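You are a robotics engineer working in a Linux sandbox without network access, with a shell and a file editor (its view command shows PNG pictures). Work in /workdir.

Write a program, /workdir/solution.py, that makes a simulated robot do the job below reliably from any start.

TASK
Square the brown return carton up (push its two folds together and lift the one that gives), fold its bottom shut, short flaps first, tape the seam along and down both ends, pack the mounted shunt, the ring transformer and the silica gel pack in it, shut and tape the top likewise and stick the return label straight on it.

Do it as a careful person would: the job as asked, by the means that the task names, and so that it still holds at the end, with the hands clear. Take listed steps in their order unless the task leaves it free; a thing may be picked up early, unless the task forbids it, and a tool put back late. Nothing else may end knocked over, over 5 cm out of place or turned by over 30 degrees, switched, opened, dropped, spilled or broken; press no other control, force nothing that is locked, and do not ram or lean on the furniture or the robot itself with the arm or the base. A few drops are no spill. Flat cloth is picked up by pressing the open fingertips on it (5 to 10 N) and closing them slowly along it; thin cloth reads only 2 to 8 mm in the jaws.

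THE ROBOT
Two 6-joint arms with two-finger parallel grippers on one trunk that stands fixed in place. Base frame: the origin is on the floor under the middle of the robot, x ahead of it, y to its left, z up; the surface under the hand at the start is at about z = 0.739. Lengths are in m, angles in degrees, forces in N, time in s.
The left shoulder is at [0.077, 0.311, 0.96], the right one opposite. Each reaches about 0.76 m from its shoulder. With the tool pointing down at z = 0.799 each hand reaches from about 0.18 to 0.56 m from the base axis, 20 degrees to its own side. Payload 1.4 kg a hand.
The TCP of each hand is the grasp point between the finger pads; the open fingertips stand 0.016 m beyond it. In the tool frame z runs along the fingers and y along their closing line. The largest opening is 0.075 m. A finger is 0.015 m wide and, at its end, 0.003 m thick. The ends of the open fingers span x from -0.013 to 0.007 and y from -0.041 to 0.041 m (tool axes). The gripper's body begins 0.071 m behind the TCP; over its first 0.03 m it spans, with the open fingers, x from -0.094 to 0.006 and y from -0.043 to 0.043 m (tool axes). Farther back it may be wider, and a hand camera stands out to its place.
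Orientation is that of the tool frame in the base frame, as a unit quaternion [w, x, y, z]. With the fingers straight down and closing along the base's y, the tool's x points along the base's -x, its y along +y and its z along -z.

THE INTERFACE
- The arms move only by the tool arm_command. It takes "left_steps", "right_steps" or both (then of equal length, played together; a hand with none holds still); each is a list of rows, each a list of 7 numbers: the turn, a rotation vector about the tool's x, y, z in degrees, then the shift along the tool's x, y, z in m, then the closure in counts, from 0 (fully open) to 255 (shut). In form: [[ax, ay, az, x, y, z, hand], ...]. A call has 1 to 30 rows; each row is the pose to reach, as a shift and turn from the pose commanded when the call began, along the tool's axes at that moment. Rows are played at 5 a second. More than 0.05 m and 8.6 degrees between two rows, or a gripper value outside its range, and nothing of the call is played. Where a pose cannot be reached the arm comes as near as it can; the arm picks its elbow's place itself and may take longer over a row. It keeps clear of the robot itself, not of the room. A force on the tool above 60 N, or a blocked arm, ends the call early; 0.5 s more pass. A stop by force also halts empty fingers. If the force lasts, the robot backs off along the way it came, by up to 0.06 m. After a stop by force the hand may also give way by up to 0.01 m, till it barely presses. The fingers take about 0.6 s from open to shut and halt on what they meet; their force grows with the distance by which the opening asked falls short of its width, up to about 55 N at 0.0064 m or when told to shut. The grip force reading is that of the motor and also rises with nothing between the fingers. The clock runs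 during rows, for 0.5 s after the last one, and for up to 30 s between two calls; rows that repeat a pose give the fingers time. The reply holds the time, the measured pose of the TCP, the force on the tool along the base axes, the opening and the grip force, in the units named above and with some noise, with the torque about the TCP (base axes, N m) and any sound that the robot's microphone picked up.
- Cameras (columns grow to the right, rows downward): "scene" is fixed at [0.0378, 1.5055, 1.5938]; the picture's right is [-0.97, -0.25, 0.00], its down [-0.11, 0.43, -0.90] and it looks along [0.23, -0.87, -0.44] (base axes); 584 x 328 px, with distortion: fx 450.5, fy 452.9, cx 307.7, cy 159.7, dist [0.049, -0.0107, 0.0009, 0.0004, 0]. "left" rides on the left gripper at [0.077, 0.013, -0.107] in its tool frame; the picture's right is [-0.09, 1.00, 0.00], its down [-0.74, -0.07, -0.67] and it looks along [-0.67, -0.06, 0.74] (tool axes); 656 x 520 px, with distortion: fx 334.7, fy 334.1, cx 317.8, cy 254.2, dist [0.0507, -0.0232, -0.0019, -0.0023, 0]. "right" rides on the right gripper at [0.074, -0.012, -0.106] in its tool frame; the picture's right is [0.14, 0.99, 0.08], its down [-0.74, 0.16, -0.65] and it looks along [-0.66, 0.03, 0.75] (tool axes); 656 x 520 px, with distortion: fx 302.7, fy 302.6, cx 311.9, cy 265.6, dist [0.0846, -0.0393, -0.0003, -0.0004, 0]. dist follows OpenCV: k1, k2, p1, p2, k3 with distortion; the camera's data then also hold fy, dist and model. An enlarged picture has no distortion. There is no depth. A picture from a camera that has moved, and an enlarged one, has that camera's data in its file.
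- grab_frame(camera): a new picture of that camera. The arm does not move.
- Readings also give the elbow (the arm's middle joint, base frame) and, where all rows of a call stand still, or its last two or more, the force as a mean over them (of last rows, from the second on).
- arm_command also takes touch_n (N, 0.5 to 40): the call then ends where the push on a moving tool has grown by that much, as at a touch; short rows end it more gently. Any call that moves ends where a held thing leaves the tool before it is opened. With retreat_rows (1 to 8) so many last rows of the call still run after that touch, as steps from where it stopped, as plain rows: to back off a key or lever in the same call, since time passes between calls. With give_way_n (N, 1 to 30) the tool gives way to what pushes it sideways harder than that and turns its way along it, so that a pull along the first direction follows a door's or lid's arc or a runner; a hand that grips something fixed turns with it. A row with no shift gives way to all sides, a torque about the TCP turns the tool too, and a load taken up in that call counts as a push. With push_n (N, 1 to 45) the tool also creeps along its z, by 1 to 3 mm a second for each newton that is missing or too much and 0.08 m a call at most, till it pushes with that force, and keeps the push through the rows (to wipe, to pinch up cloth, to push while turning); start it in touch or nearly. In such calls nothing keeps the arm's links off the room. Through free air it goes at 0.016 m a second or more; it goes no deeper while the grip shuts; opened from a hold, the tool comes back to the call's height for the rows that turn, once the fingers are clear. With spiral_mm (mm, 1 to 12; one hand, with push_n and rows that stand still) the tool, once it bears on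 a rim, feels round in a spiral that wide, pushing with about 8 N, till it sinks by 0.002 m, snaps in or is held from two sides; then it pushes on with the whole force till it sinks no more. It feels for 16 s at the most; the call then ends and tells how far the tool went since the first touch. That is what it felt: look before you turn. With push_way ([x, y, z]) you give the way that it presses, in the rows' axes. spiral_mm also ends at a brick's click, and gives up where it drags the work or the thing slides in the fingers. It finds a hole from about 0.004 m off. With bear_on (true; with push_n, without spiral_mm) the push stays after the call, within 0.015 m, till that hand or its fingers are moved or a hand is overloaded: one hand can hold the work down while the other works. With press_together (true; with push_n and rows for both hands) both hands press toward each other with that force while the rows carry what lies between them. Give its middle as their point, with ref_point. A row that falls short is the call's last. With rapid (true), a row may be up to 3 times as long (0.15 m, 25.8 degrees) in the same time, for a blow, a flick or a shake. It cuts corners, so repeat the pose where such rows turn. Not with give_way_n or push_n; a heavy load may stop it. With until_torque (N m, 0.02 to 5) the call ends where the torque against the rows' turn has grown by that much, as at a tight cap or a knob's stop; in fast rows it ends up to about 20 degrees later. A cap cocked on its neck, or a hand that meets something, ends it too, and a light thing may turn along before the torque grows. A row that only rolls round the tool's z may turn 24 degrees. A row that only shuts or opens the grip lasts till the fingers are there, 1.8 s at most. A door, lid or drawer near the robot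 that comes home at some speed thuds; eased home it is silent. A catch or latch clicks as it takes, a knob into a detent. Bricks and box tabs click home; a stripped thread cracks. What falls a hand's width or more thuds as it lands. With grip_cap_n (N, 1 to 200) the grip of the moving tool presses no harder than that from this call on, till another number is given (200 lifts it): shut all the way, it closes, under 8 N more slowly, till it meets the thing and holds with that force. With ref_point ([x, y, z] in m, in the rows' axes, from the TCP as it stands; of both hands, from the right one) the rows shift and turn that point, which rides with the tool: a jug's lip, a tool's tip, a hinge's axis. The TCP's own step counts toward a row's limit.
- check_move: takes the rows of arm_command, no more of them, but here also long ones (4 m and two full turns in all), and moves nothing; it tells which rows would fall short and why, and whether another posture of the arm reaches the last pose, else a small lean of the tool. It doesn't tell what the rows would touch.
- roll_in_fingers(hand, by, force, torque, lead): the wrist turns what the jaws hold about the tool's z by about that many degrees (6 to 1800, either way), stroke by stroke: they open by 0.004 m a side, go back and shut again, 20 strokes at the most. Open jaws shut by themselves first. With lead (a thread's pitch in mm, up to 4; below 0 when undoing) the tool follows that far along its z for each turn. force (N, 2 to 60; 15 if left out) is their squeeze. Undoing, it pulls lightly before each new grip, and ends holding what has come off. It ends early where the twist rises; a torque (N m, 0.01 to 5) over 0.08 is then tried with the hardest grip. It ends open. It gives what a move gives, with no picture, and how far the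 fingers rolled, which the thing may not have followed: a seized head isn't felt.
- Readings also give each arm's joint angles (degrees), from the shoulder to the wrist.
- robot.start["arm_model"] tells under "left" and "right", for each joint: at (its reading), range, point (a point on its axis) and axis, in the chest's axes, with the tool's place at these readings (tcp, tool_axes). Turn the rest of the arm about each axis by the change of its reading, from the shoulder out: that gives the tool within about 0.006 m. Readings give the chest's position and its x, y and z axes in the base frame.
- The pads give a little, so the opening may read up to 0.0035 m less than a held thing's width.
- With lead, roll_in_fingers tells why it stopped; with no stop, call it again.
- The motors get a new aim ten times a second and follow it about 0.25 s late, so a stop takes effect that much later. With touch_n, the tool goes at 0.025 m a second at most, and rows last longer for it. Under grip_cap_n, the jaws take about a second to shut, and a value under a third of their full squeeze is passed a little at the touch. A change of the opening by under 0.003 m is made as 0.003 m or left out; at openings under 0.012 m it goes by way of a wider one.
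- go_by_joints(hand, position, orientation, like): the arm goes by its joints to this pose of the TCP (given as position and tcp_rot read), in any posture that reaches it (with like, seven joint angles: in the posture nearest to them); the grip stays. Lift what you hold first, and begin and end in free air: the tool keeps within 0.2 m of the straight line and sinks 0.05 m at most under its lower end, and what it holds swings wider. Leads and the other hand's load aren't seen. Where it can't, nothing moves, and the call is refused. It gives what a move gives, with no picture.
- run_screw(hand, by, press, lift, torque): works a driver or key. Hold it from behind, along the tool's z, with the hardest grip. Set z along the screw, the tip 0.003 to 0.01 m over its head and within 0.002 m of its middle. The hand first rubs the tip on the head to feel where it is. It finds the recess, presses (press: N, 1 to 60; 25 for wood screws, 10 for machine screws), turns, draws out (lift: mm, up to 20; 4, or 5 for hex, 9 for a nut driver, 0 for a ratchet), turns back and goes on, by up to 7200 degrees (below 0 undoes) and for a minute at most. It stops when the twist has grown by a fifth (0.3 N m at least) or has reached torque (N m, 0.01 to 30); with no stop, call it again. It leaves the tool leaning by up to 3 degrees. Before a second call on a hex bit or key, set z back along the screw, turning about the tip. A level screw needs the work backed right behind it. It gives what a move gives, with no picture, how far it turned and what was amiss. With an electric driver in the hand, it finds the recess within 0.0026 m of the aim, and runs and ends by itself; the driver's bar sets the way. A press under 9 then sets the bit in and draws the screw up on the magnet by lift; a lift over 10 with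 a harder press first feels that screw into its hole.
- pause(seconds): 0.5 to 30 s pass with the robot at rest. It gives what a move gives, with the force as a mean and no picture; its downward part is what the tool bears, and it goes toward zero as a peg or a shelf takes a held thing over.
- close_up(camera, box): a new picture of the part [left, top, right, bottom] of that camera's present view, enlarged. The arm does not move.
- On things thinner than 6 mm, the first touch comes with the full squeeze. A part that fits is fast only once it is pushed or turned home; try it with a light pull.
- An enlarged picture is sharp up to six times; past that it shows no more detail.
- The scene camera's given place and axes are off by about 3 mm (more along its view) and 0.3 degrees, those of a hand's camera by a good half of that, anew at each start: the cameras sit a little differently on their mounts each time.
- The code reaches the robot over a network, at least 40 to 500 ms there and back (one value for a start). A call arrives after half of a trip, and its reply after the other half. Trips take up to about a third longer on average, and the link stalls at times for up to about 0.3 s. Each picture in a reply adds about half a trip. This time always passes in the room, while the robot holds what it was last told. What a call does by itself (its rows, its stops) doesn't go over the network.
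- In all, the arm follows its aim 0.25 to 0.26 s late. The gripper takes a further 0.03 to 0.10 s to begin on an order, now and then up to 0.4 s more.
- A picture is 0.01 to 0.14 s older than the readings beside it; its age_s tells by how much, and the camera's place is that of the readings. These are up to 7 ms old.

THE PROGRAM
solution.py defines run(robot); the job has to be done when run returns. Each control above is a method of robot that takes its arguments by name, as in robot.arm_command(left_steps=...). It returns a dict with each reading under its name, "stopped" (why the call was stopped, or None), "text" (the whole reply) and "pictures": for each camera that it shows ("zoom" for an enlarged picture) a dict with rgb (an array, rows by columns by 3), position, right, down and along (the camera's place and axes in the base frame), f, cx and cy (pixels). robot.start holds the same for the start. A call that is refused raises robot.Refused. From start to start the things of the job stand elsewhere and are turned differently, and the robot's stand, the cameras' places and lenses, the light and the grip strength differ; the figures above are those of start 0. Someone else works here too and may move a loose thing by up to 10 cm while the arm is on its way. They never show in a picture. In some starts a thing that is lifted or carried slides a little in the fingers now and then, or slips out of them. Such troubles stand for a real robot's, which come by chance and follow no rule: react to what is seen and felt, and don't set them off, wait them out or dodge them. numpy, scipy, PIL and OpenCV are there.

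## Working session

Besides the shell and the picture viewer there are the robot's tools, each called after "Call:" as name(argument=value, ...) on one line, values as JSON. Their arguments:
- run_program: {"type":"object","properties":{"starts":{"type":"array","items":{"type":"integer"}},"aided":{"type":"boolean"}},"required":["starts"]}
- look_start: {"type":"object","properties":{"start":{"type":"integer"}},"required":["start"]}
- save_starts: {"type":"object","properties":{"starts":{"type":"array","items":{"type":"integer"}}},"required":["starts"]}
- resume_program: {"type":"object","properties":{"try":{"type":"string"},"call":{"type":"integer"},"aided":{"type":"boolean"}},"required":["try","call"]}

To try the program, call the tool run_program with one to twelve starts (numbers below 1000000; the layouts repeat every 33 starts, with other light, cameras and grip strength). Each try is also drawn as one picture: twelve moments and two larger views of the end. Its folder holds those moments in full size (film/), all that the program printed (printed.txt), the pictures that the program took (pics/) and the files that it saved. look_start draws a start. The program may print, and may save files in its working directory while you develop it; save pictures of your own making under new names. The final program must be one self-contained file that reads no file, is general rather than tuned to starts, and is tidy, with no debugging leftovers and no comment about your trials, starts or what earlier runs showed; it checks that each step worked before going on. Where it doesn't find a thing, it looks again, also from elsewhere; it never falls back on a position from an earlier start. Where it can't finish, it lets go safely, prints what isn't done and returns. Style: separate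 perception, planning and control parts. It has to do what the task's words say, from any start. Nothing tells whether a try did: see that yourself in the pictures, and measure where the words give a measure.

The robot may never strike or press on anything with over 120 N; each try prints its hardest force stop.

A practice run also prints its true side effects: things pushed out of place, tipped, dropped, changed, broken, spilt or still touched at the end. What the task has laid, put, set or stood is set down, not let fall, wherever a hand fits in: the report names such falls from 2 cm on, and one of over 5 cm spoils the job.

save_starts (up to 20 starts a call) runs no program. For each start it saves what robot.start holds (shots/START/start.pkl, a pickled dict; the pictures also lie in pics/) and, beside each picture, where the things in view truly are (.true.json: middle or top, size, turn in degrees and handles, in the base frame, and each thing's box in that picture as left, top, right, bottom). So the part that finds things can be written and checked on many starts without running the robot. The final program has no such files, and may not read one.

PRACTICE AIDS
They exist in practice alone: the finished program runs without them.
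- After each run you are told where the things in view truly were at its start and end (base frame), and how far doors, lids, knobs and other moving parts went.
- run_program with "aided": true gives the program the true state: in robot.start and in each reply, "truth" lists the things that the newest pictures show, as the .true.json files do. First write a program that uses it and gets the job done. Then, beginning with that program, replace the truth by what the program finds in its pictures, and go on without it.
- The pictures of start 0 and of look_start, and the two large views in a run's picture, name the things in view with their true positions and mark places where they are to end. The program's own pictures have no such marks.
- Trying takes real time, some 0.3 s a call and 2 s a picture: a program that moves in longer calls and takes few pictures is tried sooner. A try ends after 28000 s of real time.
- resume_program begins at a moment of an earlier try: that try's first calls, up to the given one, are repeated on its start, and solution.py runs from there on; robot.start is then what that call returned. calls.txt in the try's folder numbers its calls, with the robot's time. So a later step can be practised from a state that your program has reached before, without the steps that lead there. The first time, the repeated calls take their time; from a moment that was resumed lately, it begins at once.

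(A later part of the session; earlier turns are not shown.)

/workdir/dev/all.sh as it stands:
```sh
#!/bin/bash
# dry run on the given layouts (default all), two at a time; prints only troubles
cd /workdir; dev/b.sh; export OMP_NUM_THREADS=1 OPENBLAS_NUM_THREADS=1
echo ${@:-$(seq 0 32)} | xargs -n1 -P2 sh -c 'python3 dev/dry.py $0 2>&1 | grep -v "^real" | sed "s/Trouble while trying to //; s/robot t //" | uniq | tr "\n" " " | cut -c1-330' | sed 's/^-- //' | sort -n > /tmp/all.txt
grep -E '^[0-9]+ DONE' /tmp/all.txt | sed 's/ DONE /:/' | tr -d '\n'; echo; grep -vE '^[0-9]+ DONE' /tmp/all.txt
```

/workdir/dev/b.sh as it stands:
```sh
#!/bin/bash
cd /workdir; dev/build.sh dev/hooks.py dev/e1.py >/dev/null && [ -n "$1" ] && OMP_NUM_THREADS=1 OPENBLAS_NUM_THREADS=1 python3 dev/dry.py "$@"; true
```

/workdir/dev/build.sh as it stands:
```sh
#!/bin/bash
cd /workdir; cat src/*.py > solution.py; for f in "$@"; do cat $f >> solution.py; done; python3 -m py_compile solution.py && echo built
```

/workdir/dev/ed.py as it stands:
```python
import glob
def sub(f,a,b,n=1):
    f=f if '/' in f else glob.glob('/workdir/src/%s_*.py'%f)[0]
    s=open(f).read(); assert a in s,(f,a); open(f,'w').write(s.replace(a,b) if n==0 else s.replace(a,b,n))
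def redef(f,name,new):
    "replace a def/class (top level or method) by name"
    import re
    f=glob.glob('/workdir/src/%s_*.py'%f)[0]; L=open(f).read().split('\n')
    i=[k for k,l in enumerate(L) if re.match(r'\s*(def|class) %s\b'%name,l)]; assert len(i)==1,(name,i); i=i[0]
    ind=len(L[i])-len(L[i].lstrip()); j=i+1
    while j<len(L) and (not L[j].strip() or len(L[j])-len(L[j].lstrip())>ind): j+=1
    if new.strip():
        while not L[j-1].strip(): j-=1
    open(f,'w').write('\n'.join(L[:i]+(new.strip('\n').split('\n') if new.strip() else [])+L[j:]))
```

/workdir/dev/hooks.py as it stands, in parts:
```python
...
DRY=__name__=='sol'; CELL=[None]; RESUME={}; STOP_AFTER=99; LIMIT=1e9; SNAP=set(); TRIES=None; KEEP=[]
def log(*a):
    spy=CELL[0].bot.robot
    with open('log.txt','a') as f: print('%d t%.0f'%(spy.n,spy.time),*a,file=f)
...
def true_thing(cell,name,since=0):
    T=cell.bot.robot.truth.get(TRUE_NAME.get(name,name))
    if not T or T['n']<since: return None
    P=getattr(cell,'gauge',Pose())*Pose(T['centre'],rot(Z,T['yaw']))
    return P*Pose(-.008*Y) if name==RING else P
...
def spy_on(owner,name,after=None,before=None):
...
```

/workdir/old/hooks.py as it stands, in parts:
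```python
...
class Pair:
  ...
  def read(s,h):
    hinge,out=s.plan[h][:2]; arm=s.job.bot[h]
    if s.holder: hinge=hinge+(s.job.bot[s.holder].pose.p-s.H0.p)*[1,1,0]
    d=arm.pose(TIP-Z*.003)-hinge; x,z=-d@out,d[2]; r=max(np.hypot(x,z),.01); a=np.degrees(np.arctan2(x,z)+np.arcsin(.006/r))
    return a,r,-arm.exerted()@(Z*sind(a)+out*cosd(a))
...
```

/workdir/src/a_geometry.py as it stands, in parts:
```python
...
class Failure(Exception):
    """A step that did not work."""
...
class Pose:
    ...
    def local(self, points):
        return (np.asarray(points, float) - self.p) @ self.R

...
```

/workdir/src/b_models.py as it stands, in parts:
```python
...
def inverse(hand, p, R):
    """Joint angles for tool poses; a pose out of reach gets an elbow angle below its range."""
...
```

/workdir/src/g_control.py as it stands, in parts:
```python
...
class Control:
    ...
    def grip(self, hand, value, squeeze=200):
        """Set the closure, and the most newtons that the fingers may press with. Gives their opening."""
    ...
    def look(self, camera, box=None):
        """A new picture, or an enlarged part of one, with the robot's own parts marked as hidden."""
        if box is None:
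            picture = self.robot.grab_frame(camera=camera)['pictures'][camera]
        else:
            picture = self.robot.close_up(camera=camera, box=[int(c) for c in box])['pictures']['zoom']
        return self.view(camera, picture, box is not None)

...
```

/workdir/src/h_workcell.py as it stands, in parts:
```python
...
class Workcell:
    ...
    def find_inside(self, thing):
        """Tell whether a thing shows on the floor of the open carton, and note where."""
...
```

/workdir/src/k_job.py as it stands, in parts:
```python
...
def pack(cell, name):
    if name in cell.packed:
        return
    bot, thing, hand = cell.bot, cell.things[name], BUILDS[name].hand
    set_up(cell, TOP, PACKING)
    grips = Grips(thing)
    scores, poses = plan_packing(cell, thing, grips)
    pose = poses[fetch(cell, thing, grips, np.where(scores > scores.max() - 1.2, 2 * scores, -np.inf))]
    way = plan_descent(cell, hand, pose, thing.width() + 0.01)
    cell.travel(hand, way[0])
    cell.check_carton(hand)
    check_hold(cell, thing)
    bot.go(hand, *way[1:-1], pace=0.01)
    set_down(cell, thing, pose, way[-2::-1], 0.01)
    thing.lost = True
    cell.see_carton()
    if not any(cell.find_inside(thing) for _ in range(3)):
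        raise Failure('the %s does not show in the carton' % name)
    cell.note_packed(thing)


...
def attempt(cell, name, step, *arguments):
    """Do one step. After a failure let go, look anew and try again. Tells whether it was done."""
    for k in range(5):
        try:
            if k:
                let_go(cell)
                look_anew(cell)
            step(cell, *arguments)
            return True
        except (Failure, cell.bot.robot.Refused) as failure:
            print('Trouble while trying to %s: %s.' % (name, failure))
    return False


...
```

```bash
cd /workdir && cat src/d_finding.py | sed -n 1,200p; cat dev/tin.py; python3 dev/tin.py
```

```text
# ======================================================================== perception: finding things on the table


def block(x, y, z):
    return corners(*zip(x, y, z))


def disc(x, y, radius, z):
    angle, height = grid(range(0, 360, 20), z)
    return vectors(x + radius * cosd(angle), y + radius * sind(angle), height)


class Looks:
    """How a thing looks: convex parts (points, kind of surface, weight), the lowest first.

    Its origin lies `level` above the table, its markings `top` above that, and its size varies by `spread`."""

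    def __init__(self, level, top, spread, *parts):
        self.level, self.top, self.spread, self.parts = level, top, spread, parts
        self.radius = max(norm(points[:, :2]).max() for points, _, _ in parts)


FLAT, PACKED_SHUNT, STUCK_LABEL = 'flat carton', 'shunt in the carton', 'label on the carton'
LOOKS = {
    SHUNT: Looks(0, .02, .05, (block((-.0625, .0625), (-.018, .018), (0, .009)), 'black', 1),
                 (block((-.0545, -.023), (-.0127, .0127), (.016, .023)), 'brass', .5),
                 (block((.023, .0545), (-.0127, .0127), (.016, .023)), 'brass', .5)),
    RING: Looks(0, .025, .05, (disc(0, 0, .0275, (0, .032)), 'red', 1),
                (block((-.018, .018), (.024, .043), (0, .032)), 'red', 1), (disc(0, 0, .01, (.033,)), 'hole', .5)),
    SILICA: Looks(0, .028, .05, (block((-.0425, .0425), (-.026, .026), (.02, .028)), 'white', .1),
                  (block((-.03, .03), (.004, .013), (.028, .028)), 'blue', 1),
                  (block((-.03, .03), (-.0135, -.0045), (.028, .028)), 'blue', 1)),
    GUN: Looks(.029, .022, 0, (block((-.1535, -.023), (-.0285, -.0065), (-.021, .021)), 'red', 1),
               (disc(.034, .008, .054, (-.024, .024)), 'warm', .1), (disc(.034, .008, .036, (.026,)), 'red', 1)),
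    LABEL: Looks(.075, 0, 0, (block((-.06, .06), (-.026, .084), (-.01, 0)), 'dark', 1),
                 (block((-.038, .038), (-.057, .057), (0, 0)), 'white', 1),
                 (block((-.029, .029), (-.004, .046), (0, 0)), 'print', .3),
                 (block((-.028, .028), (-.041, -.019), (0, 0)), 'grey', .3)),
    FLAT: Looks(CARD / 2, .008, 0, (block((-.11, .26), (-.13, .13), (0, .01)), 'card', 1))}
LOOKS[STUCK_LABEL] = Looks(0, 0, 0, *LOOKS[LABEL].parts[1:])
LOOKS[PACKED_SHUNT] = Looks(0, .02, .05, LOOKS[SHUNT].parts[0], (block((-.023, .023), (-.011, .011), (.018, .02)), 'warm', .1),
                            *((points, 'bright', 3) for points, _, _ in LOOKS[SHUNT].parts[1:]))


def closing(image, size):
    return cv2.morphologyEx(image, cv2.MORPH_CLOSE, np.ones((size, size), np.uint8))


def surface_kinds(view, pixels, step):
    """How well each cell of a grid, `step` metres fine, shows each kind of surface."""
    light, red, yellow = np.moveaxis(view.sample(view.colour, pixels) - np.float32([0, *view.grey]), 2, 0)
    stroke, around = (int(size / step + 0.5) * 2 + 1 for size in (0.003, 0.03))
    shade = light - cv2.dilate(cv2.blur(light, (3, 3)), np.ones((around, around), np.uint8))
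    paper, warmth, glow = closing(shade, stroke), red + yellow, light - np.median(light[light > 0])
    white, black, ruby = ramp(paper, -.65, -.35) * ramp(warmth, .3, .2), ramp(shade, -.6, -.95), ramp(red - .8 * yellow, .08, .2)
    return {'light': light, 'dark': ramp(shade, -.45, -.75), 'black': black, 'white': white, 'hole': np.maximum(black, 1 - ruby),
            'print': np.minimum(4 * cv2.blur(white * ramp(paper - shade, .06, .2), (2 * stroke - 1,) * 2), 1),
            'grey': ramp(cv2.blur(shade, (stroke, stroke)), -.08, -.18) * ramp(paper, -.8, -.6), 'red': ruby,
            'brass': 1.3 * ramp(yellow - red, .05, .2), 'card': view.sample(view.card, pixels), 'warm': ramp(warmth, .25, .4),
            'blue': 2.2 * white * ramp(closing(warmth, 2 * stroke + 1) - warmth, .04, .11) * ramp(warmth, -.04, -.12),
            'bright': ramp(glow, .35, .65)}


class Chart:
    """Pictures laid onto one level square. Columns run along x and rows along y."""

    def __init__(self, views, centre, radius, step):
        u = np.arange(-radius, radius, step)
        self.step, self.points = step, centre + vectors(u[None], u[:, None], 0)
        self.eyes, self.seen, self.kinds = [], [], []
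        for view in views:
            line = view.pose.p - self.points
            seen = view.sees(self.points) & (line[..., 2] > 0.35 * norm(line))
            if seen.mean() > 0.02:
                self.eyes.append(view.pose.p)
                self.seen.append(seen * np.float32(np.minimum(0.45 / norm(line), 1) ** 2))
                self.kinds.append(surface_kinds(view, view.project(self.points), step))

    def mean(self, kind, unseen=0.4):
        total = sum(seen * kinds[kind] for seen, kinds in zip(self.seen, self.kinds))
        return np.float32((total + 0.05 * unseen) / (sum(self.seen) + 0.05))

    def _paint(self, looks, pose, scale, eye, corner, size):
        """Which part of a thing covers each cell of a window, as seen from a place."""
        image = np.zeros(size, np.uint8)
        for number, (points, _, _) in enumerate(looks.parts, 1):
            rays = pose(points * scale) - eye
            cells = (eye + rays * (corner[2] - eye[2]) / np.minimum(rays[:, 2:], -0.01) - corner)[:, :2] / self.step
            cells -= 0.4 * np.sign(cells - cells.mean(0))
            cv2.fillConvexPoly(image, cv2.convexHull(np.rint(16 * cells).astype(np.int32)), number, shift=4)
        return image

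    def guesses(self, looks, allowed, count):
        """The places and turns at which a thing's top view matches best."""
        half = int(looks.radius / self.step) + 2
        means = {kind: self.mean(kind) - 0.5 for _, kind, _ in looks.parts}
        corner, yaws, scores = np.array([-half * self.step, -half * self.step, 0]), np.arange(0, 360, 10.0), []
        for yaw in yaws:
            image = self._paint(looks, Pose(0 * X, rot(Z, yaw)), 1, 100 * Z, corner, (2 * half + 1,) * 2)
            parts = [cv2.filter2D(means[kind], -1, np.float32(image == k) / (image == k).sum())
                     for k, (_, kind, _) in enumerate(looks.parts, 1)]
            scores.append(np.where(allowed, np.mean(parts, 0) + np.min(parts, 0), -9))
        best, found = np.max(scores, 0), []
        for _ in range(count):
            cell = np.unravel_index(best.argmax(), best.shape)
            if best[cell] > -0.6:
                found.append((self.points[cell] - looks.top * Z, yaws[np.argmax([s[cell] for s in scores])]))
            best[norm(self.points - self.points[cell]) < 0.6 * looks.radius] = -9
        return found

    def refine(self, looks, place, yaw, scale=1.0):
        """Fit a thing's outlines near a guess."""
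        reach = looks.radius * 1.15 + 0.04
        low, high = (np.maximum((place + s * reach - self.points[0, 0]) / self.step, 0).astype(int) for s in (-1, 1))
        window = np.s_[low[1]:high[1], low[0]:high[0]]
        corner, size = self.points[low[1], low[0]], self.seen[0][window].shape
        near = norm((self.points[window] - place)[..., :2]) < looks.radius
        k = np.argmax([(seen[window][near] > 0).mean() ** 3 * unit(eye - place)[2] / norm(eye - place)
                       for seen, eye in zip(self.seen, self.eyes)])
        seen, weights = self.seen[k][window] > 0, np.array([weight for _, _, weight in looks.parts])

        def unpack(x):
            return Pose(place + 0.01 * np.array([x[0], x[1], 0]), rot(Z, yaw + 8 * x[2])), scale + looks.spread * x[3]

        def tally(x):
            image = self._paint(looks, *unpack(x), self.eyes[k], corner, size)
            parts = [(image == j, self.kinds[k][kind][window]) for j, (_, kind, _) in enumerate(looks.parts, 1)]
            return np.array([(kind[part] @ seen[part], seen[part].sum(), part.sum()) for part, kind in parts]).T

        def cost(x):
            matched, shown, _ = tally(x)
            return (2 * x[3] ** 2 + 0.2 * x[:3] @ x[:3]) * 1e-5 / self.step ** 2 - weights @ (matched - 0.5 * shown)

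        x = np.zeros(4)
        for width in (1, 0.3):
            x = minimize(cost, x, method='Nelder-Mead', options={
                'initial_simplex': x + width * (np.eye(5, 4) - 0.2), 'xatol': 0.02, 'fatol': 1, 'maxfev': 150}).x
        matched, shown, whole = tally(x)
        shares = np.minimum((matched + 3) / (shown + 5), 1)
        return Sighting(*unpack(x), (shares.mean() + shares.min()) / 2, shown @ weights / (whole @ weights + 1))


class Sighting:
    """Where a thing was seen, its size against the usual one, how well it matched and how much of it showed."""

    def __init__(self, pose, scale, match, visible):
        self.pose, self.scale, self.match, self.visible = pose, scale, match, visible


def find_thing(name, views, table, near, within, taken=Boxes()):
    """The best sighting of a thing within some distance of a point and outside other things, or None."""
    looks = LOOKS[name]
    radius = within + looks.radius + 0.03
    chart = Chart(views, np.array([*near[:2], table + looks.level + looks.top]), radius, max(0.001, radius / 190))
    if not chart.eyes:
        return None
    allowed = (norm((chart.points - near)[..., :2]) < within) & (taken.distance(chart.points) > 0.005)
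    found = [chart.refine(looks, place, yaw + turn) for place, yaw in chart.guesses(looks, allowed, 3 if within > 0.05 else 1)
             for turn in (0, 180)]
    return max((s for s in found if s.match > 0.6 and s.visible > 0.4), key=lambda s: s.match, default=None)


def confirm_thing(thing, view):
    """A sighting of a thing close to where it is taken to be, or None."""
    looks = LOOKS[thing.name]
    chart = Chart([view], thing.pose.p + looks.top * Z, 1.15 * looks.radius + 0.04, 0.001)
    if not chart.eyes:
        return None
    sighting = chart.refine(looks, thing.pose.p, heading(thing.pose.R[:, 0]), thing.scale)
    return sighting if sighting.match > 0.6 and sighting.visible > 0.15 else None


TABLE_WIDTH = 1.2


def find_table(views, inside):
    """The table's frame (middle of its near edge, x away from it) and its half width, from a point on it."""
    chart = Chart(views, inside, 0.9, 0.005)
    slopes, weight = 0, 0.05
    for seen, kinds in zip(chart.seen, chart.kinds):
        seen = cv2.erode(seen, np.ones((7, 7)))
        change = np.dstack(np.gradient(cv2.GaussianBlur(kinds['light'], (0, 0), 1))[::-1])
        slopes, weight = slopes + seen[..., None] * change / (norm(change)[..., None] + 0.05), weight + seen
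    slopes, places = (slopes / weight[..., None]).reshape(-1, 2), (chart.points - inside)[..., :2].reshape(-1, 2)

    def edge(outward, least, span):
        """How much the pictures darken outward at each distance."""
        near = (places @ outward > least) & (np.abs(places @ [-outward[1], outward[0]]) < span)
        votes = np.bincount(np.rint(places[near] @ outward / 0.005).astype(int), -slopes[near] @ outward, len(distances))
        return np.convolve(votes[:len(distances)], [1, 2, 1], 'same')

    def edges(yaw):
        x, y = rot(Z, yaw)[:2, :2].T
        front, sides = edge(-x, 0.1, 0.5), np.add.outer(edge(y, 0.3, 0.2), edge(-y, 0.3, 0.2))
        sides[np.abs(np.add.outer(distances, distances) - TABLE_WIDTH) > 0.025] = -np.inf
        return front.max() + sides.max(), yaw, *distances[[front.argmax(), *np.unravel_index(sides.argmax(), sides.shape)]]

    distances = np.arange(0, 0.9, 0.005)
    _, yaw, front, left, right = max(edges(yaw) for yaw in np.arange(-30, 30.1, 0.75))
    return Pose(inside, rot(Z, yaw)) * Pose([-front, (left - right) / 2, 0]), (left + right) / 2
exec(open('/workdir/dev/d.py').read())
for n,k in ((35,687),(35,708),(35,733),(37,644),(37,669),(37,737),(38,570),(38,592),(42,545),(42,691),(44,647),(44,670),(44,702),(57,745),(57,767),(57,792)):
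    v,c,_,tt,*_=V(n,k); F=c.lid(ACROSS)-(HALF_HEIGHT[0]+HALF_HEIGHT[1]-CARD/2)*Z; out=''
    for name in GOODS:
        s=find_thing(PACKED_SHUNT if name==SHUNT else name,[v],F.p[2],F.p,.1); t=tt[name]; t=t if t and norm((t.p-F.p)[:2])<.12 else None
        out+=' | %s %s'%(t and (F.local(t.p)*1e3).round().astype(int), s and '%s %.2f %.2f'%((F.local(s.pose.p)[:2]*1e3).round().astype(int),s.match,s.visible))
    print(n,k,out)
35 687  | [-18  44  10] [-17  45] 0.73 1.00 | None None | None None
35 708  | [-16  47  10] None | [62 -8 10] [ 63 -10] 0.69 1.00 | None None
35 733  | [-20  44  10] [-18  45] 0.85 1.00 | [ 59 -11  10] [ 59 -12] 0.78 1.00 | [-23 -12   5] [-24 -13] 0.95 1.00
37 644  | [-27  50   8] [-27  52] 0.70 0.70 | None None | None None
37 669  | [-18  54   8] None | [62  3 10] [63  2] 0.77 0.83 | None None
37 737  | [-20  53   8] [-24  54] 0.71 1.00 | [60  1 10] None | [-17 -11   6] [-16  -8] 0.96 1.00
38 570  | [-11  22   8] None | None None | None None
38 592  | [-16  23   8] [-17  24] 0.64 1.00 | [56 -6 22] [57 -5] 0.88 1.00 | None None
42 545  | [-25  48   6] [-24  48] 0.75 1.00 | None None | None None
42 691  | [-21  49   6] [-18  48] 0.76 1.00 | None None | [-20  -4   6] [-17  -2] 0.96 1.00
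44 647  | [-40  50   7] [-37  52] 0.72 1.00 | None None | None None
44 670  | [-35  52   7] [-36  54] 0.78 1.00 | [66 -1 11] [65  2] 0.82 1.00 | None None
44 702  | [-35  48   7] [-32  50] 0.77 1.00 | [66 -5 11] [68 -3] 0.80 0.92 | [-19 -10   6] [-15  -9] 0.96 1.00
57 745  | [-28  47   4] [-21  47] 0.77 0.95 | None None | None None
57 767  | [-26  48   4] [-28  46] 0.84 1.00 | [64  2  7] [60  2] 0.83 1.00 | None None
57 792  | [-25  47   4] [-17  46] 0.79 0.96 | [66  3  7] [67  1] 0.82 1.00 | [-18  -5   4] [-15  -3] 0.96 1.00
```

```bash
cd /workdir && python3 - <<'E'
exec(open('dev/ed.py').read())
sub('k',"""    if not any(cell.find_inside(thing) for _ in range(3)):
        raise Failure('the %s does not show in the carton' % name)
""","""    if not cell.find_inside(thing):
        print('The %s was set down in the carton, but is not seen clearly there.' % name)
""")
sub('k',"except (Failure, cell.bot.robot.Refused) as failure:","except Exception as failure:")
E
cat dev/hooks.py
cat > dev/e1.py <<'E'



LIMIT=4200
SNAP={'open_walls','hold_shut','up_the_wall','down_the_wall','cut','tip_over'}
def extra(cell):
    def held(tag):
        def f(r,n,*a,**k):
            for t in cell.things.values():
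                if t.grip is not None and not DRY:
                    v=cell.bot.look(t.hand); P=true_thing(cell,t.name,v.n); E=cell.bot[t.hand].pose*t.grip.inverse()
                    log('HELD',tag,t.name,P and (E.local(P.p)*1e3).round())
        return f
    spy_on(globals(),'hold_shut',held('hold')); spy_on(Taping,'cut',held('cut'))
E
```

```text
# ---- dev hooks
import pickle, io, os, time, traceback, sys
np.set_printoptions(precision=3,suppress=True,linewidth=190)
DRY=__name__=='sol'; CELL=[None]; RESUME={}; STOP_AFTER=99; LIMIT=1e9; SNAP=set(); TRIES=None; KEEP=[]
def log(*a):
    spy=CELL[0].bot.robot
    with open('log.txt','a') as f: print('%d t%.0f'%(spy.n,spy.time),*a,file=f)
class Spy:
    def __init__(s,robot):
        s.r=robot; s.start=robot.start; s.Refused=robot.Refused; s.truth={}; s.fresh={}; s.n=0; s.log=[]; s.time=0; s.said={}; s.note(robot.start)
        s.scene=robot.start.get('pictures',{}).get('scene')
    def note(s,o):
        if o.get('truth') is not None and o.get('pictures'):
            s.fresh={t['name'].replace('brown return carton ',''):dict(t,n=s.n) for t in o['truth']}; s.truth.update(s.fresh)
        s.time=o.get('time',s.time)
        if not s.n: return o
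        for k in o:
            if k not in('text','pictures','truth','stopped') and not k.startswith(('left_','right_','chest','time','arm_model','taken')) and 'allow a turn' not in k and 'of its own' not in k and 'stopped in row' not in k and 'stops so far' not in k: log('NOTE',k[:100],str(o[k])[:120])
        if o.get('stopped'): log('STOP',o['stopped'][:150])
        return o
    def __getattr__(s,k):
        f=getattr(s.r,k)
        def g(**kw):
            if s.time>LIMIT: raise RuntimeError('time limit')
            s.n+=1; o=s.note(f(**kw)); s.log.append((s.n,k,[x.name for x in traceback.extract_stack() if x.name not in('g','w','run','attempt')][-7:],kw,{a:b for a,b in o.items() if a not in('pictures','truth')})); return o
        return g
class _P(pickle.Pickler):
    def persistent_id(s,o):
        if isinstance(o,Spy): return '@robot'
        if isinstance(o,Build): return '#'+[k for k,b in BUILDS.items() if b is o][0]
        if isinstance(o,type) and globals().get(o.__name__) is o and o.__module__==Spy.__module__: return o.__name__
def dump(o,name):
    with open(name,'wb') as f: _P(f).dump(o)
def undump(path,spy=None):
    class U(pickle.Unpickler):
        def persistent_load(s,k): return spy if k=='@robot' else BUILDS[k[1:]] if k[0]=='#' else globals()[k]
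    return U(open(path,'rb')).load()
def checkpoint(cell,k):
    spy=cell.bot.robot; cell.bot.pause(0.5); dump((cell,k,spy.truth,spy.n,spy.scene),'%d.ckpt'%k)
    pickle.dump(spy.log,open('log.pkl','wb'))
    with open('ckpts.txt','a') as f: print(k,spy.n,spy.time,*cell.bot['left'].q,*cell.bot['right'].q,file=f)
PANEL_NAMES=['brown return carton','right wall','back wall','left wall']+[w+' '+e+' flap' for e in('bottom','top') for w in('front','right','back','left')]
TRUE_NAME={GUN:'red tape gun'}
def true_carton(cell,since=0):
    spy=cell.bot.robot; F={k:t for k,t in spy.truth.items() if t['n']>=since}
    ks=[i for i,k in enumerate(PANEL_NAMES) if k in F]
    if len(ks)<3: return None
    op=[F[k]['now'] if k!='back wall' else 180-F[k]['now'] for k in PANEL_NAMES[1:4] if k in F]; op=op[0] if op else spy.truth['left wall']['now']
    fl=np.array([spy.truth.get(k,{}).get('now',0.) for k in PANEL_NAMES[4:]]); A=carton_panels(op,fl).C[ks]; B=np.array([F[PANEL_NAMES[i]]['centre'] for i in ks])
    R=Rotation.align_vectors(B-B.mean(0),A-A.mean(0))[0].as_matrix()
    return Carton(getattr(cell,'gauge',Pose())*Pose(B.mean(0)-R@A.mean(0),R),op,fl)
def true_thing(cell,name,since=0):
    T=cell.bot.robot.truth.get(TRUE_NAME.get(name,name))
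    if not T or T['n']<since: return None
    P=getattr(cell,'gauge',Pose())*Pose(T['centre'],rot(Z,T['yaw']))
    return P*Pose(-.008*Y) if name==RING else P
def cs(c): return '%s yaw %.0f up %s op %.0f fl %s'%(c.middle.round(3),heading(c.pose.R[:,0]),c.upper_end,c.opening,c.flaps.round().astype(int))
def cerr(c,t): return 'no truth' if t is None else 'ERR %s r %s op %.1f fl %s'%(((c.middle-t.middle)*1e3).round().astype(int),turn_vector(c.pose.R@t.pose.R.T).round(1),c.opening-t.opening,(c.flaps-t.flaps).round().astype(int))
def terr(cell,name,pose,since):
    t=true_thing(cell,name,since); return 'no truth' if t is None else 'ERR %s %.1f'%(((pose.p-t.p)*1e3).round()[:2],wrap(heading(pose.R[:,0])-heading(t.R[:,0]),180 if name in(SHUNT,SILICA) else 360))
def slim(v): return dict(camera=v.camera,jpg=cv2.imencode('.png',v.rgb)[1],f=v.f,c=v.c,dist=v.dist,pose=v.pose,free=cv2.imencode('.png',v.free)[1],grey=v.grey,tint=v.tint,joints=v.joints)
def fat(d):
    v=View(d['camera'],dict(rgb=cv2.imdecode(d['jpg'],1),f=d['f'][0],fy=d['f'][1],cx=d['c'][0],cy=d['c'][1],dist=d['dist']),d['pose'],d['joints']); v.free=cv2.imdecode(d['free'],0); v.balance(d['grey'],d['tint']); return v
def snap(tag,at=None,r=.25,cam='scene'):
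    cell=CELL[0]; spy=cell.bot.robot
    if DRY: return
    if cam=='scene':
        c=spy.scene; v=View('scene',c,camera_pose(c)); p=cell.carton.middle+.03*Z if at is None else at; H,W=c['rgb'].shape[:2]
        u,w=v.project(p); k=min(W/2-1,(H/2-1)/.7,c['f']/v.depth(p)*r); u=np.clip(u,k,W-1-k); w=np.clip(w,k*.7,H-1-k*.7)
        o=spy.close_up(camera='scene',box=[int(a) for a in(u-k,w-k*.7,u+k,w+k*.7)])['pictures']['zoom']
    else: o=spy.grab_frame(camera=cam)['pictures'][cam]
    cv2.imwrite('snap_%04d_%s.jpg'%(spy.n,tag),o['rgb'][...,::-1]); t=true_carton(cell,spy.n); log('SNAP',tag,cs(t) if t else '')
def spy_on(owner,name,after=None,before=None):
    f=owner[name] if isinstance(owner,dict) else getattr(owner,name)
    def w(*a,**k):
        n=CELL[0].bot.robot.n+1
        if before: before(*a,**k)
        try: r=f(*a,**k)
        except Failure as e: log('FAIL',name,e); raise
        if after: after(r,n,*a,**k)
        if name in SNAP: snap(name)
        return r
    if isinstance(owner,dict): owner[name]=w
    else: setattr(owner,name,w)
def install():
    G=globals()
    def looked(v,n,bot,cam,box=None):
        v.n=n
        if not DRY: dump((slim(v),CELL[0].carton,true_carton(CELL[0],n),{k:true_thing(CELL[0],k,n) for k in BUILDS},{h:(bot[h].pose,bot[h].opening) for h in HANDS},CELL[0].things),'view_%04d.pkl'%n)
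    spy_on(Control,'look',looked)
    def gauge(r,n,cell,*a):
        cell.gauge=Pose(); t=true_carton(cell)
        if t: cell.gauge=cell.carton.pose*t.pose.inverse()
        log('CAL',len(cell.bot.calibration.sightings),cerr(cell.carton,t))
    if not DRY: spy_on(Workcell,'calibrate',gauge)
    spy_on(Workcell,'lay_out',lambda r,n,c,d,h,l:log('DESK',d.p,heading(d.R[:,0]),h,'leaflet',l.p))
    spy_on(G,'find_flat_carton',lambda r,n,*a:log('FLAT',r and cerr(Carton(r),true_carton(CELL[0]))))
    spy_on(G,'fit_carton',lambda r,n,views,*a,**k:log('FIT',[v.n for v in views],'%.2f/%d'%(r[1].share,r[1].count),cerr(r[0],true_carton(CELL[0],views[0].n))))
    spy_on(Workcell,'see_carton',lambda r,n,c,*a,**k:log('CARTON',cs(c.carton)))
    def sighted(tag,name,s,views): log(tag,name,[v.n for v in views[-2:]],s and '%s %.0f m %.2f v %.2f s %.2f %s'%(s.pose.p[:2],heading(s.pose.R[:,0]),s.match,s.visible,s.scale,terr(CELL[0],name,s.pose,0)))
    spy_on(G,'find_thing',lambda r,n,name,views,*a:name==FLAT or sighted('FIND',{PACKED_SHUNT:SHUNT,STUCK_LABEL:LABEL}.get(name,name),r,views))
    spy_on(G,'confirm_thing',lambda r,n,t,v:sighted('GLANCE',t.name,r,[v]))
    spy_on(G,'taped_share',lambda r,n,*a:log('TAPED',r))
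    spy_on(Control,'grip',lambda r,n,b,h,v,*a:v==SHUT and r>.001 and log('GRIP',h,r))
    spy_on(G,'best_of',lambda r,n,p,what:log('PLAN',what,r[0].margins[0].round(),[x for x in r[1:] if isinstance(x,str)]))
    spy_on(G,'best_pair',lambda r,n,o,*a:log('PAIR',traceback.extract_stack()[-3].name,*[o[h].margins[r[h]].round() for h in HANDS],'gap %.0f'%(1e3*o['right'].gap)))
    spy_on(G,'plan_parking',lambda r,n,c,t,*a:log('PARK',t.name,r[1].p[:2],round(heading(r[1].R[:,0]))))
    def descent(r,n,c,h,pose,w):
        f=carton_floor(c); t=[t for t in c.things.values() if t.grip is not None][0]; P=pose*t.grip.inverse(); b=t.balls(); ce,ra=arm_balls(c.bot[h].model,c.bot[h].model.joints(r),gripper_balls(w))
        log('PACK',f.local(P.p)*1e3,'z',pose.R[:,2]@f.R,'tilt %.0f beside %.0f'%(np.degrees(np.arccos(min(1,P.R[2,2]))),1e3*min(1,(c.contents().distance(P(b[:,:3]))-b[:,3]).min())),'gaps',(1e3*(carton_walls(c).distance(ce)-ra).min(1)).round(),'m %.0f'%joint_margin(c.bot[h].model.joints(r)).min())
    spy_on(G,'plan_descent',descent)
    spy_on(G,'plan_flat_place',lambda r,n,c:log('FLATPLACE',c.carton.pose.p[:2],round(heading(c.carton.pose.R[:,0])),r.pose.p[:2],round(heading(r.pose.R[:,0]))))
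    if not DRY: spy_on(Push,'read',lambda r,n,p,arm,d:log(' push',arm.hand,'%.0f r %.0f F %.1f'%(r[0],r[1]*1e3,norm(arm.force)),np.round(np.multiply(d,1e3))))
    def rolled(r,n,t,*a,**k): arm=t.bot['right']; log(' roll',a[:3],(t.seam.local(arm.pose(arm.point))*1e3).round(),(arm.exerted()@t.seam.R).round(1))
    if not DRY: spy_on(Taping,'roll',rolled)
    def went(r,n,b,h,*a,**k):
        if any(f.name=='height_at' for f in traceback.extract_stack()): log(' pin',(CELL[0].carton.pose.local(b[h].pose(TIP))*1e3).round(1))
    spy_on(Control,'go',went); spy_on(G,'slide',lambda r,n,c,w,f:log(' slid',r*1e3,[(x[-2].p-x[1].p)*1e3 for x in w.values()]))
    for name in 'pick put pull drag_flat open_walls lead_by_flaps tip_over bend hold_shut steady set_down let_go press_label pinch approach'.split():
        spy_on(G,name,before=None if name in('pinch','approach') else lambda *a,name=name,**k:log('>'+name,*[x.name if isinstance(x,Thing) else x for x in a if isinstance(x,(str,Thing))]))
    for name in('up_the_wall','along_the_seam','down_the_wall','cut'): spy_on(Taping,name)
def run(robot):
    spy=Spy(robot); first=0; t0=time.time(); cell=None
    if robot.start['time']>1:
        q=np.concatenate([inverse(h,read_pose(robot.start,h).p,read_pose(robot.start,h).R) for h in HANDS]); import glob
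        c=[(norm(np.array(l.split()[3:],float)-q)+abs(float(l.split()[2])-robot.start['time'])/50,f[:-9]+l.split()[0]+'.ckpt') for f in sorted(glob.glob('/workdir/runs/*/ckpts.txt')) for l in open(f)]
        cell,first,truth,spy.n,spy.scene=undump(min(c)[1],spy); spy.truth={**truth,**spy.truth}; cell.bot._take(robot.start); print('RESUME',min(c))
    CELL[0]=cell=cell or Workcell(spy); install(); extra(cell)
    try:
        for k in range(first,min(len(STEPS),STOP_AFTER+1)):
            log('=====',k,STEPS[k][0])
            if not attempt(cell,*STEPS[k]):
                print('FAILED',k,STEPS[k][0]); attempt(cell,'let go',let_go)
                if k not in(6,7,8,12): break
            checkpoint(cell,k+1)
        else: print('DONE')
    except Exception as e:
        print('ERROR',repr(e),[(f.name,f.lineno) for f in traceback.extract_tb(e.__traceback__) if f.name!='w'][1:9])
    print('real %.0f cpu %.0f'%(time.time()-t0,time.process_time())); pickle.dump(spy.log,open('log.pkl','wb'))
def extra(cell): pass
```

```bash
cd /workdir && python3 - <<'E'
s=open('dev/hooks.py').read()
s=s.replace("def log(*a):","""_print=print
def print(*a,**k):
    e=sys.exc_info()[1]
    if e is not None and not isinstance(e,Failure) and 'file' not in k: _print('EXC',repr(e)[:80],[(f.name,f.lineno) for f in traceback.extract_tb(e.__traceback__) if f.name!='w'][1:9])
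    if 'file' not in k and CELL[0] and str(a[0]).startswith('Trouble'): log('TROUBLE',*a)
    _print(*a,**k)
class TimeLimit(BaseException): pass
def log(*a):""",1).replace("raise RuntimeError('time limit')","raise TimeLimit()").replace("    except Exception as e:\n        print('ERROR'","    except (Exception,TimeLimit) as e:\n        print('ERROR'")
open('dev/hooks.py','w').write(s)
E
nproc; time dev/all.sh
```

```text
2
0:1426 1:1426 3:1413 4:1476 6:1482 7:1429 9:1452 10:1412 11:1427 12:1396 13:1459 14:1442 15:1403 16:1404 17:1422 18:1413 19:1449 22:1370 24:1429 25:1461 27:1494 28:1450 29:1347 30:1357 31:1437 32:1417 
2 fold the long top flaps: a pose is out of the right arm's reach. fold the long top flaps: a pose is out of the right arm's reach. FAILED 10 fold the long top flaps 1118 
5 pack the silica gel pack: the silica gel pack cannot be brought within reach. pack the silica gel pack: no arm can reach the silica gel pack. FAILED 8 pack the silica gel pack DONE 1547 
8 fold the long top flaps: a pose is out of the right arm's reach. fold the long top flaps: a pose is out of the right arm's reach. FAILED 10 fold the long top flaps 1139 
20 fold the long top flaps: a pose is out of the right arm's reach. fold the long top flaps: a pose is out of the right arm's reach. DONE 1585 
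21 fold the long top flaps: a pose is out of the right arm's reach. fold the long top flaps: a pose is out of the right arm's reach. FAILED 10 fold the long top flaps 1148 
23 fold the long top flaps: a pose is out of the right arm's reach. fold the long top flaps: a pose is out of the right arm's reach. FAILED 10 fold the long top flaps 1137 
26 fold the long top flaps: a pose is out of the right arm's reach. fold the long top flaps: a pose is out of the right arm's reach. DONE 1659 
real	6m59.107s
user	12m45.142s
sys	0m34.206s
```

```bash
cd /workdir && grep -n "^def \|^class \|^[A-Z_]* *[,=]" src/f_plans.py; sed -n '/^def plan_stand_up/,/^def plan_hold/p' src/f_plans.py; cat src/e_planning.py | sed -n '/^def merit/,$p'
```

```text
3:DOWN = frame(-Z, x=-X)
4:ACROSS, ASLANT, PACKING = -90.0, -28.0, -126.0
5:SHIFTS = {ACROSS: np.zeros(3), ASLANT: np.array([0.03, -0.04, 0]), PACKING: np.array([-0.005, 0.03, 0])}
6:LABEL_LANE = Boxes.between([-.06, -.2, -.075], [.06, 0, 0])
9:def tips(points, R, sink=0.003):
14:def best_of(plans, what):
22:def best_pair(options, enough=0.03):
28:class Grips:
47:def reach_options(cell, thing, poses, opening, cost=0.0):
53:def grip_scores(cell, thing, grips):
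59:def upright_scores(grips):
63:def work_zone(cell):
69:def plan_parking(cell, thing, grips, now, wanted, zone):
100:def plan_putting(cell, thing):
107:def plan_return(cell, thing, grips):
119:def plan_retreat(cell, hand):
127:def plan_slide(cell, hand, name, spots, shifts, costs, force=0.0, beside=Boxes()):
137:def plan_pull(cell, thing):
150:def squaring_margin(cell, carton):
157:def plan_flat_place(cell):
171:def flat_zone(carton, target):
179:def in_zone(thing, zone):
185:def plan_drag(cell, place, turn, force):
199:def plan_squaring(carton):
207:def fold_arc(carton, lifter, angles):
213:def plan_stand_up(cell, end, place, yaws):
236:def flap_pinches(carton, side, alongs):
247:def plan_turn(cell, place, yaw):
265:def plan_creasing(cell, side):
276:class Push:
325:def plan_short_flap(cell, side):
340:LONG_FLAP_OPENINGS = {'left': 0, 'right': FULL_OPENING}
343:def plan_long_flap(cell, side):
364:def seam_of(carton):
369:def plan_hold(cell, opening, force):
379:def gun_at(x, z, tilt):
384:FAR_TILT, TAPE_DOWN = 48, 0.057
387:def taping_scores(grips):
394:def plan_steady(cell, seam, grip, force):
407:def plan_tip_over(cell, force):
432:def carton_walls(cell):
436:def carton_floor(cell):
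440:SLOTS = {SHUNT: (-.035, .05), RING: (.07, -.012), SILICA: (-.015, -.02)}
443:def plan_packing(cell, thing, grips):
464:def plan_descent(cell, hand, pose, opening):
478:class LabelPlan:
524:def plan_dabs(cell, place, force):
def plan_stand_up(cell, end, place, yaws):
    """A pinch on the uppermost flap of the lying carton that rolls this end to the top."""
    carton, panels, plans = cell.carton, cell.carton.panels, []
    flap = 4 + 4 * end + panels.C[4 + 4 * end:8 + 4 * end, 2].argmax()
    inward = carton.pose.R[:, 1] * (1 - 2 * end)
    start = Pose(carton.middle, frame(Z, x=inward))
    local, shares = panels.at(start.inverse()), np.linspace(0, 1, 8)
    spin, dip, slant, along = grid((0, 180), (0, 10, 20), range(-60, 61, 15), (-.03, 0, .03))
    pinches = [Pose(local.C[flap] + vectors(-.018, along, 0),
                    rot(Z, slant) @ rot(Y, dip * max(0, 1 - 3 * s)) @ frame(X, y=Z) @ rot(Z, spin)) for s in shares]
    for hand, yaw in itertools.product(HANDS, yaws):
        turn = wrap(yaw - heading(inward) - 90 * (flap % 2 == 0), 180)
        way = [carton.slide(start.p + s * (place - start.p), turn * s * s) * start * Pose(R=rot(Y, 90 * s)) for s in shares]
        way = [w + (cell.table + 0.015 * (0 < s < 1) - local.at(w).corners()[..., 2].min()) * Z for w, s in zip(way, shares)]
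        tool = [w * pinch for w, pinch in zip(way, pinches)]
        cost = dip / 60 + np.abs(slant) / 240 + 8 * np.abs(along) + abs(yaw - yaws[0]) / 100
        options = Options(cell.bot[hand], Pose.row([tool[0] - 0.045 * inward] + tool + [tool[-1] + 0.045 * Z]),
                          cell.room('carton'), cost=cost, opening=0.04)
        plans.append((options, hand, way[-1] * start.inverse()))
    options, hand, motion = best_of(plans, 'stand the carton up')
    return {hand: options.ways[0]}, carton.moved(motion)


def flap_pinches(carton, side, alongs):
    """Tool poses that pinch a standing flap from above, their lean and place along it, and the other panels."""
    flap = 4 + 4 * carton.upper_end + side
    up = carton.panels.R[flap, :, 1] * (2 * carton.upper_end - 1)
    right = np.cross(Z, carton.outward(side))
    spin, lean, along = grid((0, 180), range(-60, 61, 10), alongs)
    across = np.cross(up, right)
    poses = Pose(carton.panels.C[flap] + 0.018 * up + np.outer(along, right), rot(across, lean) @ frame(-up, y=across) @ rot(Z, spin))
    return poses, lean, along, carton.panels[np.arange(12) != flap]


def plan_turn(cell, place, yaw):
    """Pinches on standing long flaps that lift the carton to a place and heading: one for the empty carton, else two."""
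    carton, options = cell.carton, {}
    turn = wrap(yaw - heading(carton.pose.R[:, 0]), 180)
    motions = [carton.slide(carton.middle + s * (place - carton.middle), s * turn) for s in np.linspace(0, 1, 5)]
    for hand, side in itertools.product(HANDS, carton.standing_sides()):
        pinch, lean, along, others = flap_pinches(carton, side, (-.06, -.03, 0, .03, .06))
        ways = Pose.row([pinch + 0.045 * Z, pinch] + [m * pinch + 0.02 * Z for m in motions] + [motions[-1] * pinch + z * Z for z in (0, 0.045)])
        options[hand, side] = Options(cell.bot[hand], ways, cell.room('carton'), [others] * 2 + [others.at(m) for m in motions + motions[-1:] * 2],
                                      np.abs(lean) / 200 + (10 if cell.packed else 3) * np.abs(along), 0.04, bare=0)
    if cell.packed and len(options) == 4:
        pair = max(({'left': options['left', side], 'right': options['right', 2 - side]} for side in (0, 2)),
                   key=lambda pair: pair['right'].beside(pair['left'], 0.03)[0])
        return {hand: pair[hand].ways[rank] for hand, rank in best_pair(pair).items()}, carton.moved(motions[-1])
    best, hand = best_of([(some, hand) for (hand, _), some in options.items()], 'turn the carton')
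    return {hand: best.ways[0]}, carton.moved(motions[-1])


def plan_creasing(cell, side):
    """A pinch on a short flap that squares the walls and bends the flap till it stays between the long ones."""
    carton = cell.carton
    states = [carton, carton.folded([side], 12)] + [carton.sheared(92).folded([side], angle) for angle in (15, 35, 55, 29)]
    poses, leans, alongs, others = zip(*(flap_pinches(state, side, (-.035, -.02, 0, .02, .035)) for state in states))
    ways = Pose.row([poses[0] + 0.045 * Z, *poses, poses[-1] + 0.045 * (cosd(29) * Z - sind(29) * states[-1].outward(side))])
    best, hand = best_of([(Options(cell.bot[hand], ways, cell.room('carton'), [others[0], *others, others[-1]],
                                   np.abs(leans[0]) / 100 + 3 * np.abs(alongs[0]), 0.035, bare=0), hand) for hand in HANDS], 'crease the flap')
    return {hand: best.ways[0]}, states[-1].sheared(85)


class Push:
    """Fingertips that fold one of the upper flaps inward, as far as `last` degrees.

    While the flap is still steep, one of them stands farther off by `spread`, which keeps the walls square.
    A short flap that takes much force is also pushed aside, which frees its corner from the wall."""

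    def __init__(self, carton, side, last, opening, spread=np.zeros(3), run_up=0.03):
        self.hinge, self.out = carton.panels.C[side] + HALF_HEIGHT[side % 2] * Z, carton.outward(side)
        self.first, self.last, self.opening, self.spread = carton.upper_flaps()[side], last, opening, spread
        self.inset, self.downward = (0, 0) if side % 2 else (0.012, 18 if carton.upper_flaps()[2 - side] > 40 else 30)
        self.aside = 0.45 * carton.outward(side - 1) if side % 2 and carton.can_shear() and not spread.any() else np.zeros(3)
        if opening:
            spin, *self.leans, tilt = grid((0, 180), range(-10, 61, 5), range(-25, 50, 5), [0])
        else:
            spin, *self.leans, tilt = grid(range(0, 360, 30), range(0, 51, 10), range(0, 41, 10), range(-45, 46, 15))
        self.axes = rot(self.out, tilt) @ frame(-Z, x=self.out) @ rot(Z, spin)
        self.carton, self.side, self.run_up = carton, side, run_up

    def normal(self, angle):
        return sind(angle) * Z + cosd(angle) * self.out

    def step(self, angle, force=0.0, force_angle=0.0, gap=0.006):
        point = self.hinge + (0.06 - self.inset * angle / 90) * self.normal(angle + 90) + gap * self.normal(angle)
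        lean, spread = self.leans[0] + (self.leans[1] - self.leans[0]) * angle / self.last, self.spread * ramp(angle, 60, 20)
        return Step(tips(point + spread / 3, rot(np.cross(Z, self.out), lean) @ self.axes), closure(self.opening + norm(spread)),
                    max(force - 4, 0) * self.aside - force * self.normal(max(force_angle, self.downward * ramp(force, 2, 6))))

    def stages(self):
        angles = np.linspace(self.first, self.last, 6)
        return [self.first, *angles], [self.step(self.first, gap=self.run_up)] + [self.step(a, 6.5, a) for a in angles]

    def options(self, cell, hand):
        angles, steps = self.stages()
        cell.bot[hand].carry(point=TIP)
        return Options(cell.bot[hand], Pose.row([s.pose for s in steps]), cell.room('carton'),
                       [self.carton.folded([self.side], a).panels for a in angles], np.abs(np.subtract(*self.leans)) / 200,
                       self.opening + norm(self.spread), np.array([s.force for s in steps]))

    def choose(self, index):
        self.axes, self.leans = self.axes[index], [lean[index] for lean in self.leans]

    def read(self, arm, drift):
        """The flap's angle, and how far from its hinge the fingertips are."""
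        line = arm.pose(TIP - 0.003 * Z) - self.hinge - drift
        inward, up = -line @ self.out, line[2]
        radius = max(np.hypot(inward, up), 0.01)
        return wrap(np.degrees(np.arctan2(inward, up) + np.arcsin(0.006 / radius)) - 90) + 90, radius


def plan_short_flap(cell, side):
    """The hand that folds a short flap, its push, and the other hand's pinch on the near long flap."""
    carton = cell.carton
    hand, near = 'left' if carton.outward(side)[1] > 0 else 'right', carton.side(-X, (0, 2))
    push = Push(carton.squared(near), side, 160, 0.045,
                0.03 * carton.outward(near) * (carton.upper_flaps()[4 - side] < 70), 0.03 + 0.11 * abs(cosd(carton.opening)))
    pinch, lean, along, others = flap_pinches(carton.folded([near], -1), near, SIDE[hand] * np.array([.05, .07, .085]))
    options = {hand: push.options(cell, hand), OTHER[hand]: Options(
        cell.bot[OTHER[hand]], Pose.row([pinch + 0.045 * Z] + [pinch] * 6), cell.room('carton'), others,
        np.abs(SIDE[hand] * lean - 45) / 60 - 10 * np.abs(along), 0.04, [-s.force * [1, 1, 0] for s in push.stages()[1]], bare=0)}
    ranks = best_pair(options)
    push.choose(options[hand].index[ranks[hand]])
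    return hand, push, options[OTHER[hand]].ways[ranks[OTHER[hand]]]


LONG_FLAP_OPENINGS = {'left': 0, 'right': FULL_OPENING}


def plan_long_flap(cell, side):
    """The hand that folds a long flap, its push, and the other hand's way to back the opposite wall.

    If the flap on that wall is folded already, the other hand presses on it instead."""
    carton, out = cell.carton, -cell.carton.outward(side)
    hand, folded = 'left' if out @ carton.lid(ASLANT).R[:, 1] < 0 else 'right', carton.upper_flaps()[2 - side] > 40
    push, press = Push(carton, side, 93, LONG_FLAP_OPENINGS[hand]), -10.0 * folded * Z
    opening, arm = LONG_FLAP_OPENINGS[OTHER[hand]], cell.bot[OTHER[hand]]
    spin, lean, tilt = grid((0, 180), range(10, 71, 5), [0]) if opening else grid(range(0, 360, 30), range(10, 61, 10), range(-45, 46, 15))
    pose = tips(carton.panels.C[2 - side] + HALF_HEIGHT[0] * Z + (0.012 * Z - 0.02 * out if folded else 0.005 * out - 0.012 * Z),
                rot(np.cross(Z, out), lean) @ rot(out, tilt) @ frame(-Z, x=out) @ rot(Z, spin))
    arm.carry(point=TIP)
    options = {hand: push.options(cell, hand), arm.hand: Options(
        arm, Pose.row([pose + 0.03 * unit(out + 2 * folded * Z)] + [pose] * 6), cell.room('carton'), carton.panels,
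        np.abs(lean - 35) / 100, opening, [press - s.force * [1, 1, 0] for s in push.stages()[1]], bare=0.025)}
    ranks = best_pair(options)
    push.choose(options[hand].index[ranks[hand]])
    way = options[arm.hand].ways[ranks[arm.hand]]
    return hand, push, (way[0], way[1], Step(way[1], force=press))


def seam_of(carton):
    """The middle of the shut seam, with x the way the tape is laid."""
    return carton.lid(ASLANT + 180) + CARD / 2 * Z


def plan_hold(cell, opening, force):
def merit(value, enough):
    """Up to 1 for a margin that is large enough, and far below 0 for one that is used up."""
    return np.minimum(value / enough, 1) + 3 * np.minimum(value / enough - 0.2, 0)


class Options:
    """The best of many ways (n x m poses) that one hand could take.

    The whole arm keeps clear of `room`. All of it but the last `bare` metres of the fingers keeps clear of `work`,
    which is given once or for each of the m stages. `forces` are those that the tool is to exert at the stages.
    `index`, `score` and `ways` list the best ones; `scores` rates all, with minus infinity for those that won't do."""

    def __init__(self, arm, ways, room, work=Boxes(), cost=0.0, opening=0.0, forces=np.zeros(3), bare=0.035, keep=50, least=0):
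        q = arm.model.joints(ways)
        asked = q + arm.twist(q, np.asarray(forces), arm.point) + arm.twist(q, arm.weight * Z, arm.middle)
        jump = np.abs(np.diff(q, axis=1, prepend=q[:, :1])).max(2)
        margin = np.min([joint_margin(q), joint_margin(asked), 75 - jump], (0, 2))
        score = merit(margin, 15) - cost
        best = np.argsort(-score)[:max(1, min(15 * keep, (margin > 0).sum()))]
        tool = np.vstack([gripper_balls(opening), arm.load_balls])
        centres, radii = arm_balls(arm.model, q[best], tool)
        counted = np.ones(len(radii), bool)
        counted[:len(tool)] = tool[:, 2] < TIP[2] - bare
        counted[len(tool) - len(arm.load_balls):len(tool)] = bare == 0
        stages = [work] * q.shape[1] if isinstance(work, Boxes) else work
        work_gap = np.min([(w.distance(centres[:, k, counted]) - radii[counted]).min(1) for k, w in enumerate(stages)], 0)
        room_gap = ((room + ROBOT_BODY).distance(centres) - radii).min((1, 2))
        score = score[best] + 2 * merit(room_gap, 0.025) + 2 * merit(work_gap, 0.012)
        self.scores = np.full(len(q), -np.inf)
        self.scores[best] = np.where((margin[best] > least) & (np.minimum(room_gap, work_gap) > -0.002), score, -np.inf)
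        kept = np.argsort(-score)[:keep]
        self.index, self.score, self.ways = best[kept], score[kept], ways[best[kept]]
        self.margins = np.column_stack([margin[self.index], 1e3 * room_gap[kept], 1e3 * work_gap[kept]])
        self.true = centres[kept], radii
        self.told = arm_balls(arm.model.as_read(), asked[self.index], gripper_balls(opening))

    @classmethod
    def staying(cls, arm, forces=np.zeros((1, 3))):
        return cls(arm, Pose.row([arm.goal] * len(forces))[None], Boxes(), opening=arm.opening, forces=arm.force + forces)

    def beside(self, other, enough):
        """The best pair of ways for both hands: its score and its rank among the options of each hand."""
        gaps = np.array([np.minimum(ball_gaps((self.true[0][k], self.true[1]), other.true),
                                    ball_gaps((self.told[0][k], self.told[1]), other.told) - 0.01).min(1)
                         for k in range(len(self.index))])
        score = self.score[:, None] + other.score + 2 * merit(gaps, enough)
        i, j = np.unravel_index(score.argmax(), score.shape)
        self.gap = gaps[i, j]
        return score[i, j], i, j
```

```bash
cd /workdir && DBG=1 dev/b.sh 2 2>&1 | tail -12 | cut -c1-260; grep -A12 "===== 10" /tmp/dry/2/log.txt | cut -c1-200
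```

```text
 [  38.   28.   81.   71.   90.  -97.]
 [  33.   27.   83.   71.   90. -119.]]
Trouble while trying to fold the long top flaps: a pose is out of the right arm's reach.
REACH [('set_up', 2511), ('w', 2939), ('lead_by_flaps', 2473), ('move', 1912)] [ 50.  45.  58.  77.  90. -35.] [[  50.   45.   53.   82.   90.  -35.]
 [  47.   37.   67.   76.   90.  -55.]
 [  43.   31.   76.   73.   90.  -75.]
 [  38.   28.   81.   71.   90.  -97.]
 [  33.   27.   83.   71.   90. -119.]]
Trouble while trying to fold the long top flaps: a pose is out of the right arm's reach.
FAILED 10 fold the long top flaps
real 17 cpu 17
robot t 1118
374 t944 ===== 10 fold the long top flaps
374 t944 PAIR plan_turn [ 18. 107.  43.] [ -1. 110.  44.] gap 29
374 t944 >lead_by_flaps
378 t955 GRIP left 0.002
382 t964 GRIP right 0.002
382 t964 FAIL lead_by_flaps a pose is out of the right arm's reach
382 t964 TROUBLE Trouble while trying to fold the long top flaps: a pose is out of the right arm's reach.
382 t964 >let_go
391 t984 CARTON [ 0.437 -0.003  0.8  ] yaw 84 up 1 op 88 fl [90 90 90 90  0 88  0 88]
391 t984 PAIR plan_turn [ 23. 108.  44.] [ -2. 109.  44.] gap 36
391 t984 >lead_by_flaps
395 t992 GRIP left 0.002
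399 t1001 GRIP right 0.002
```

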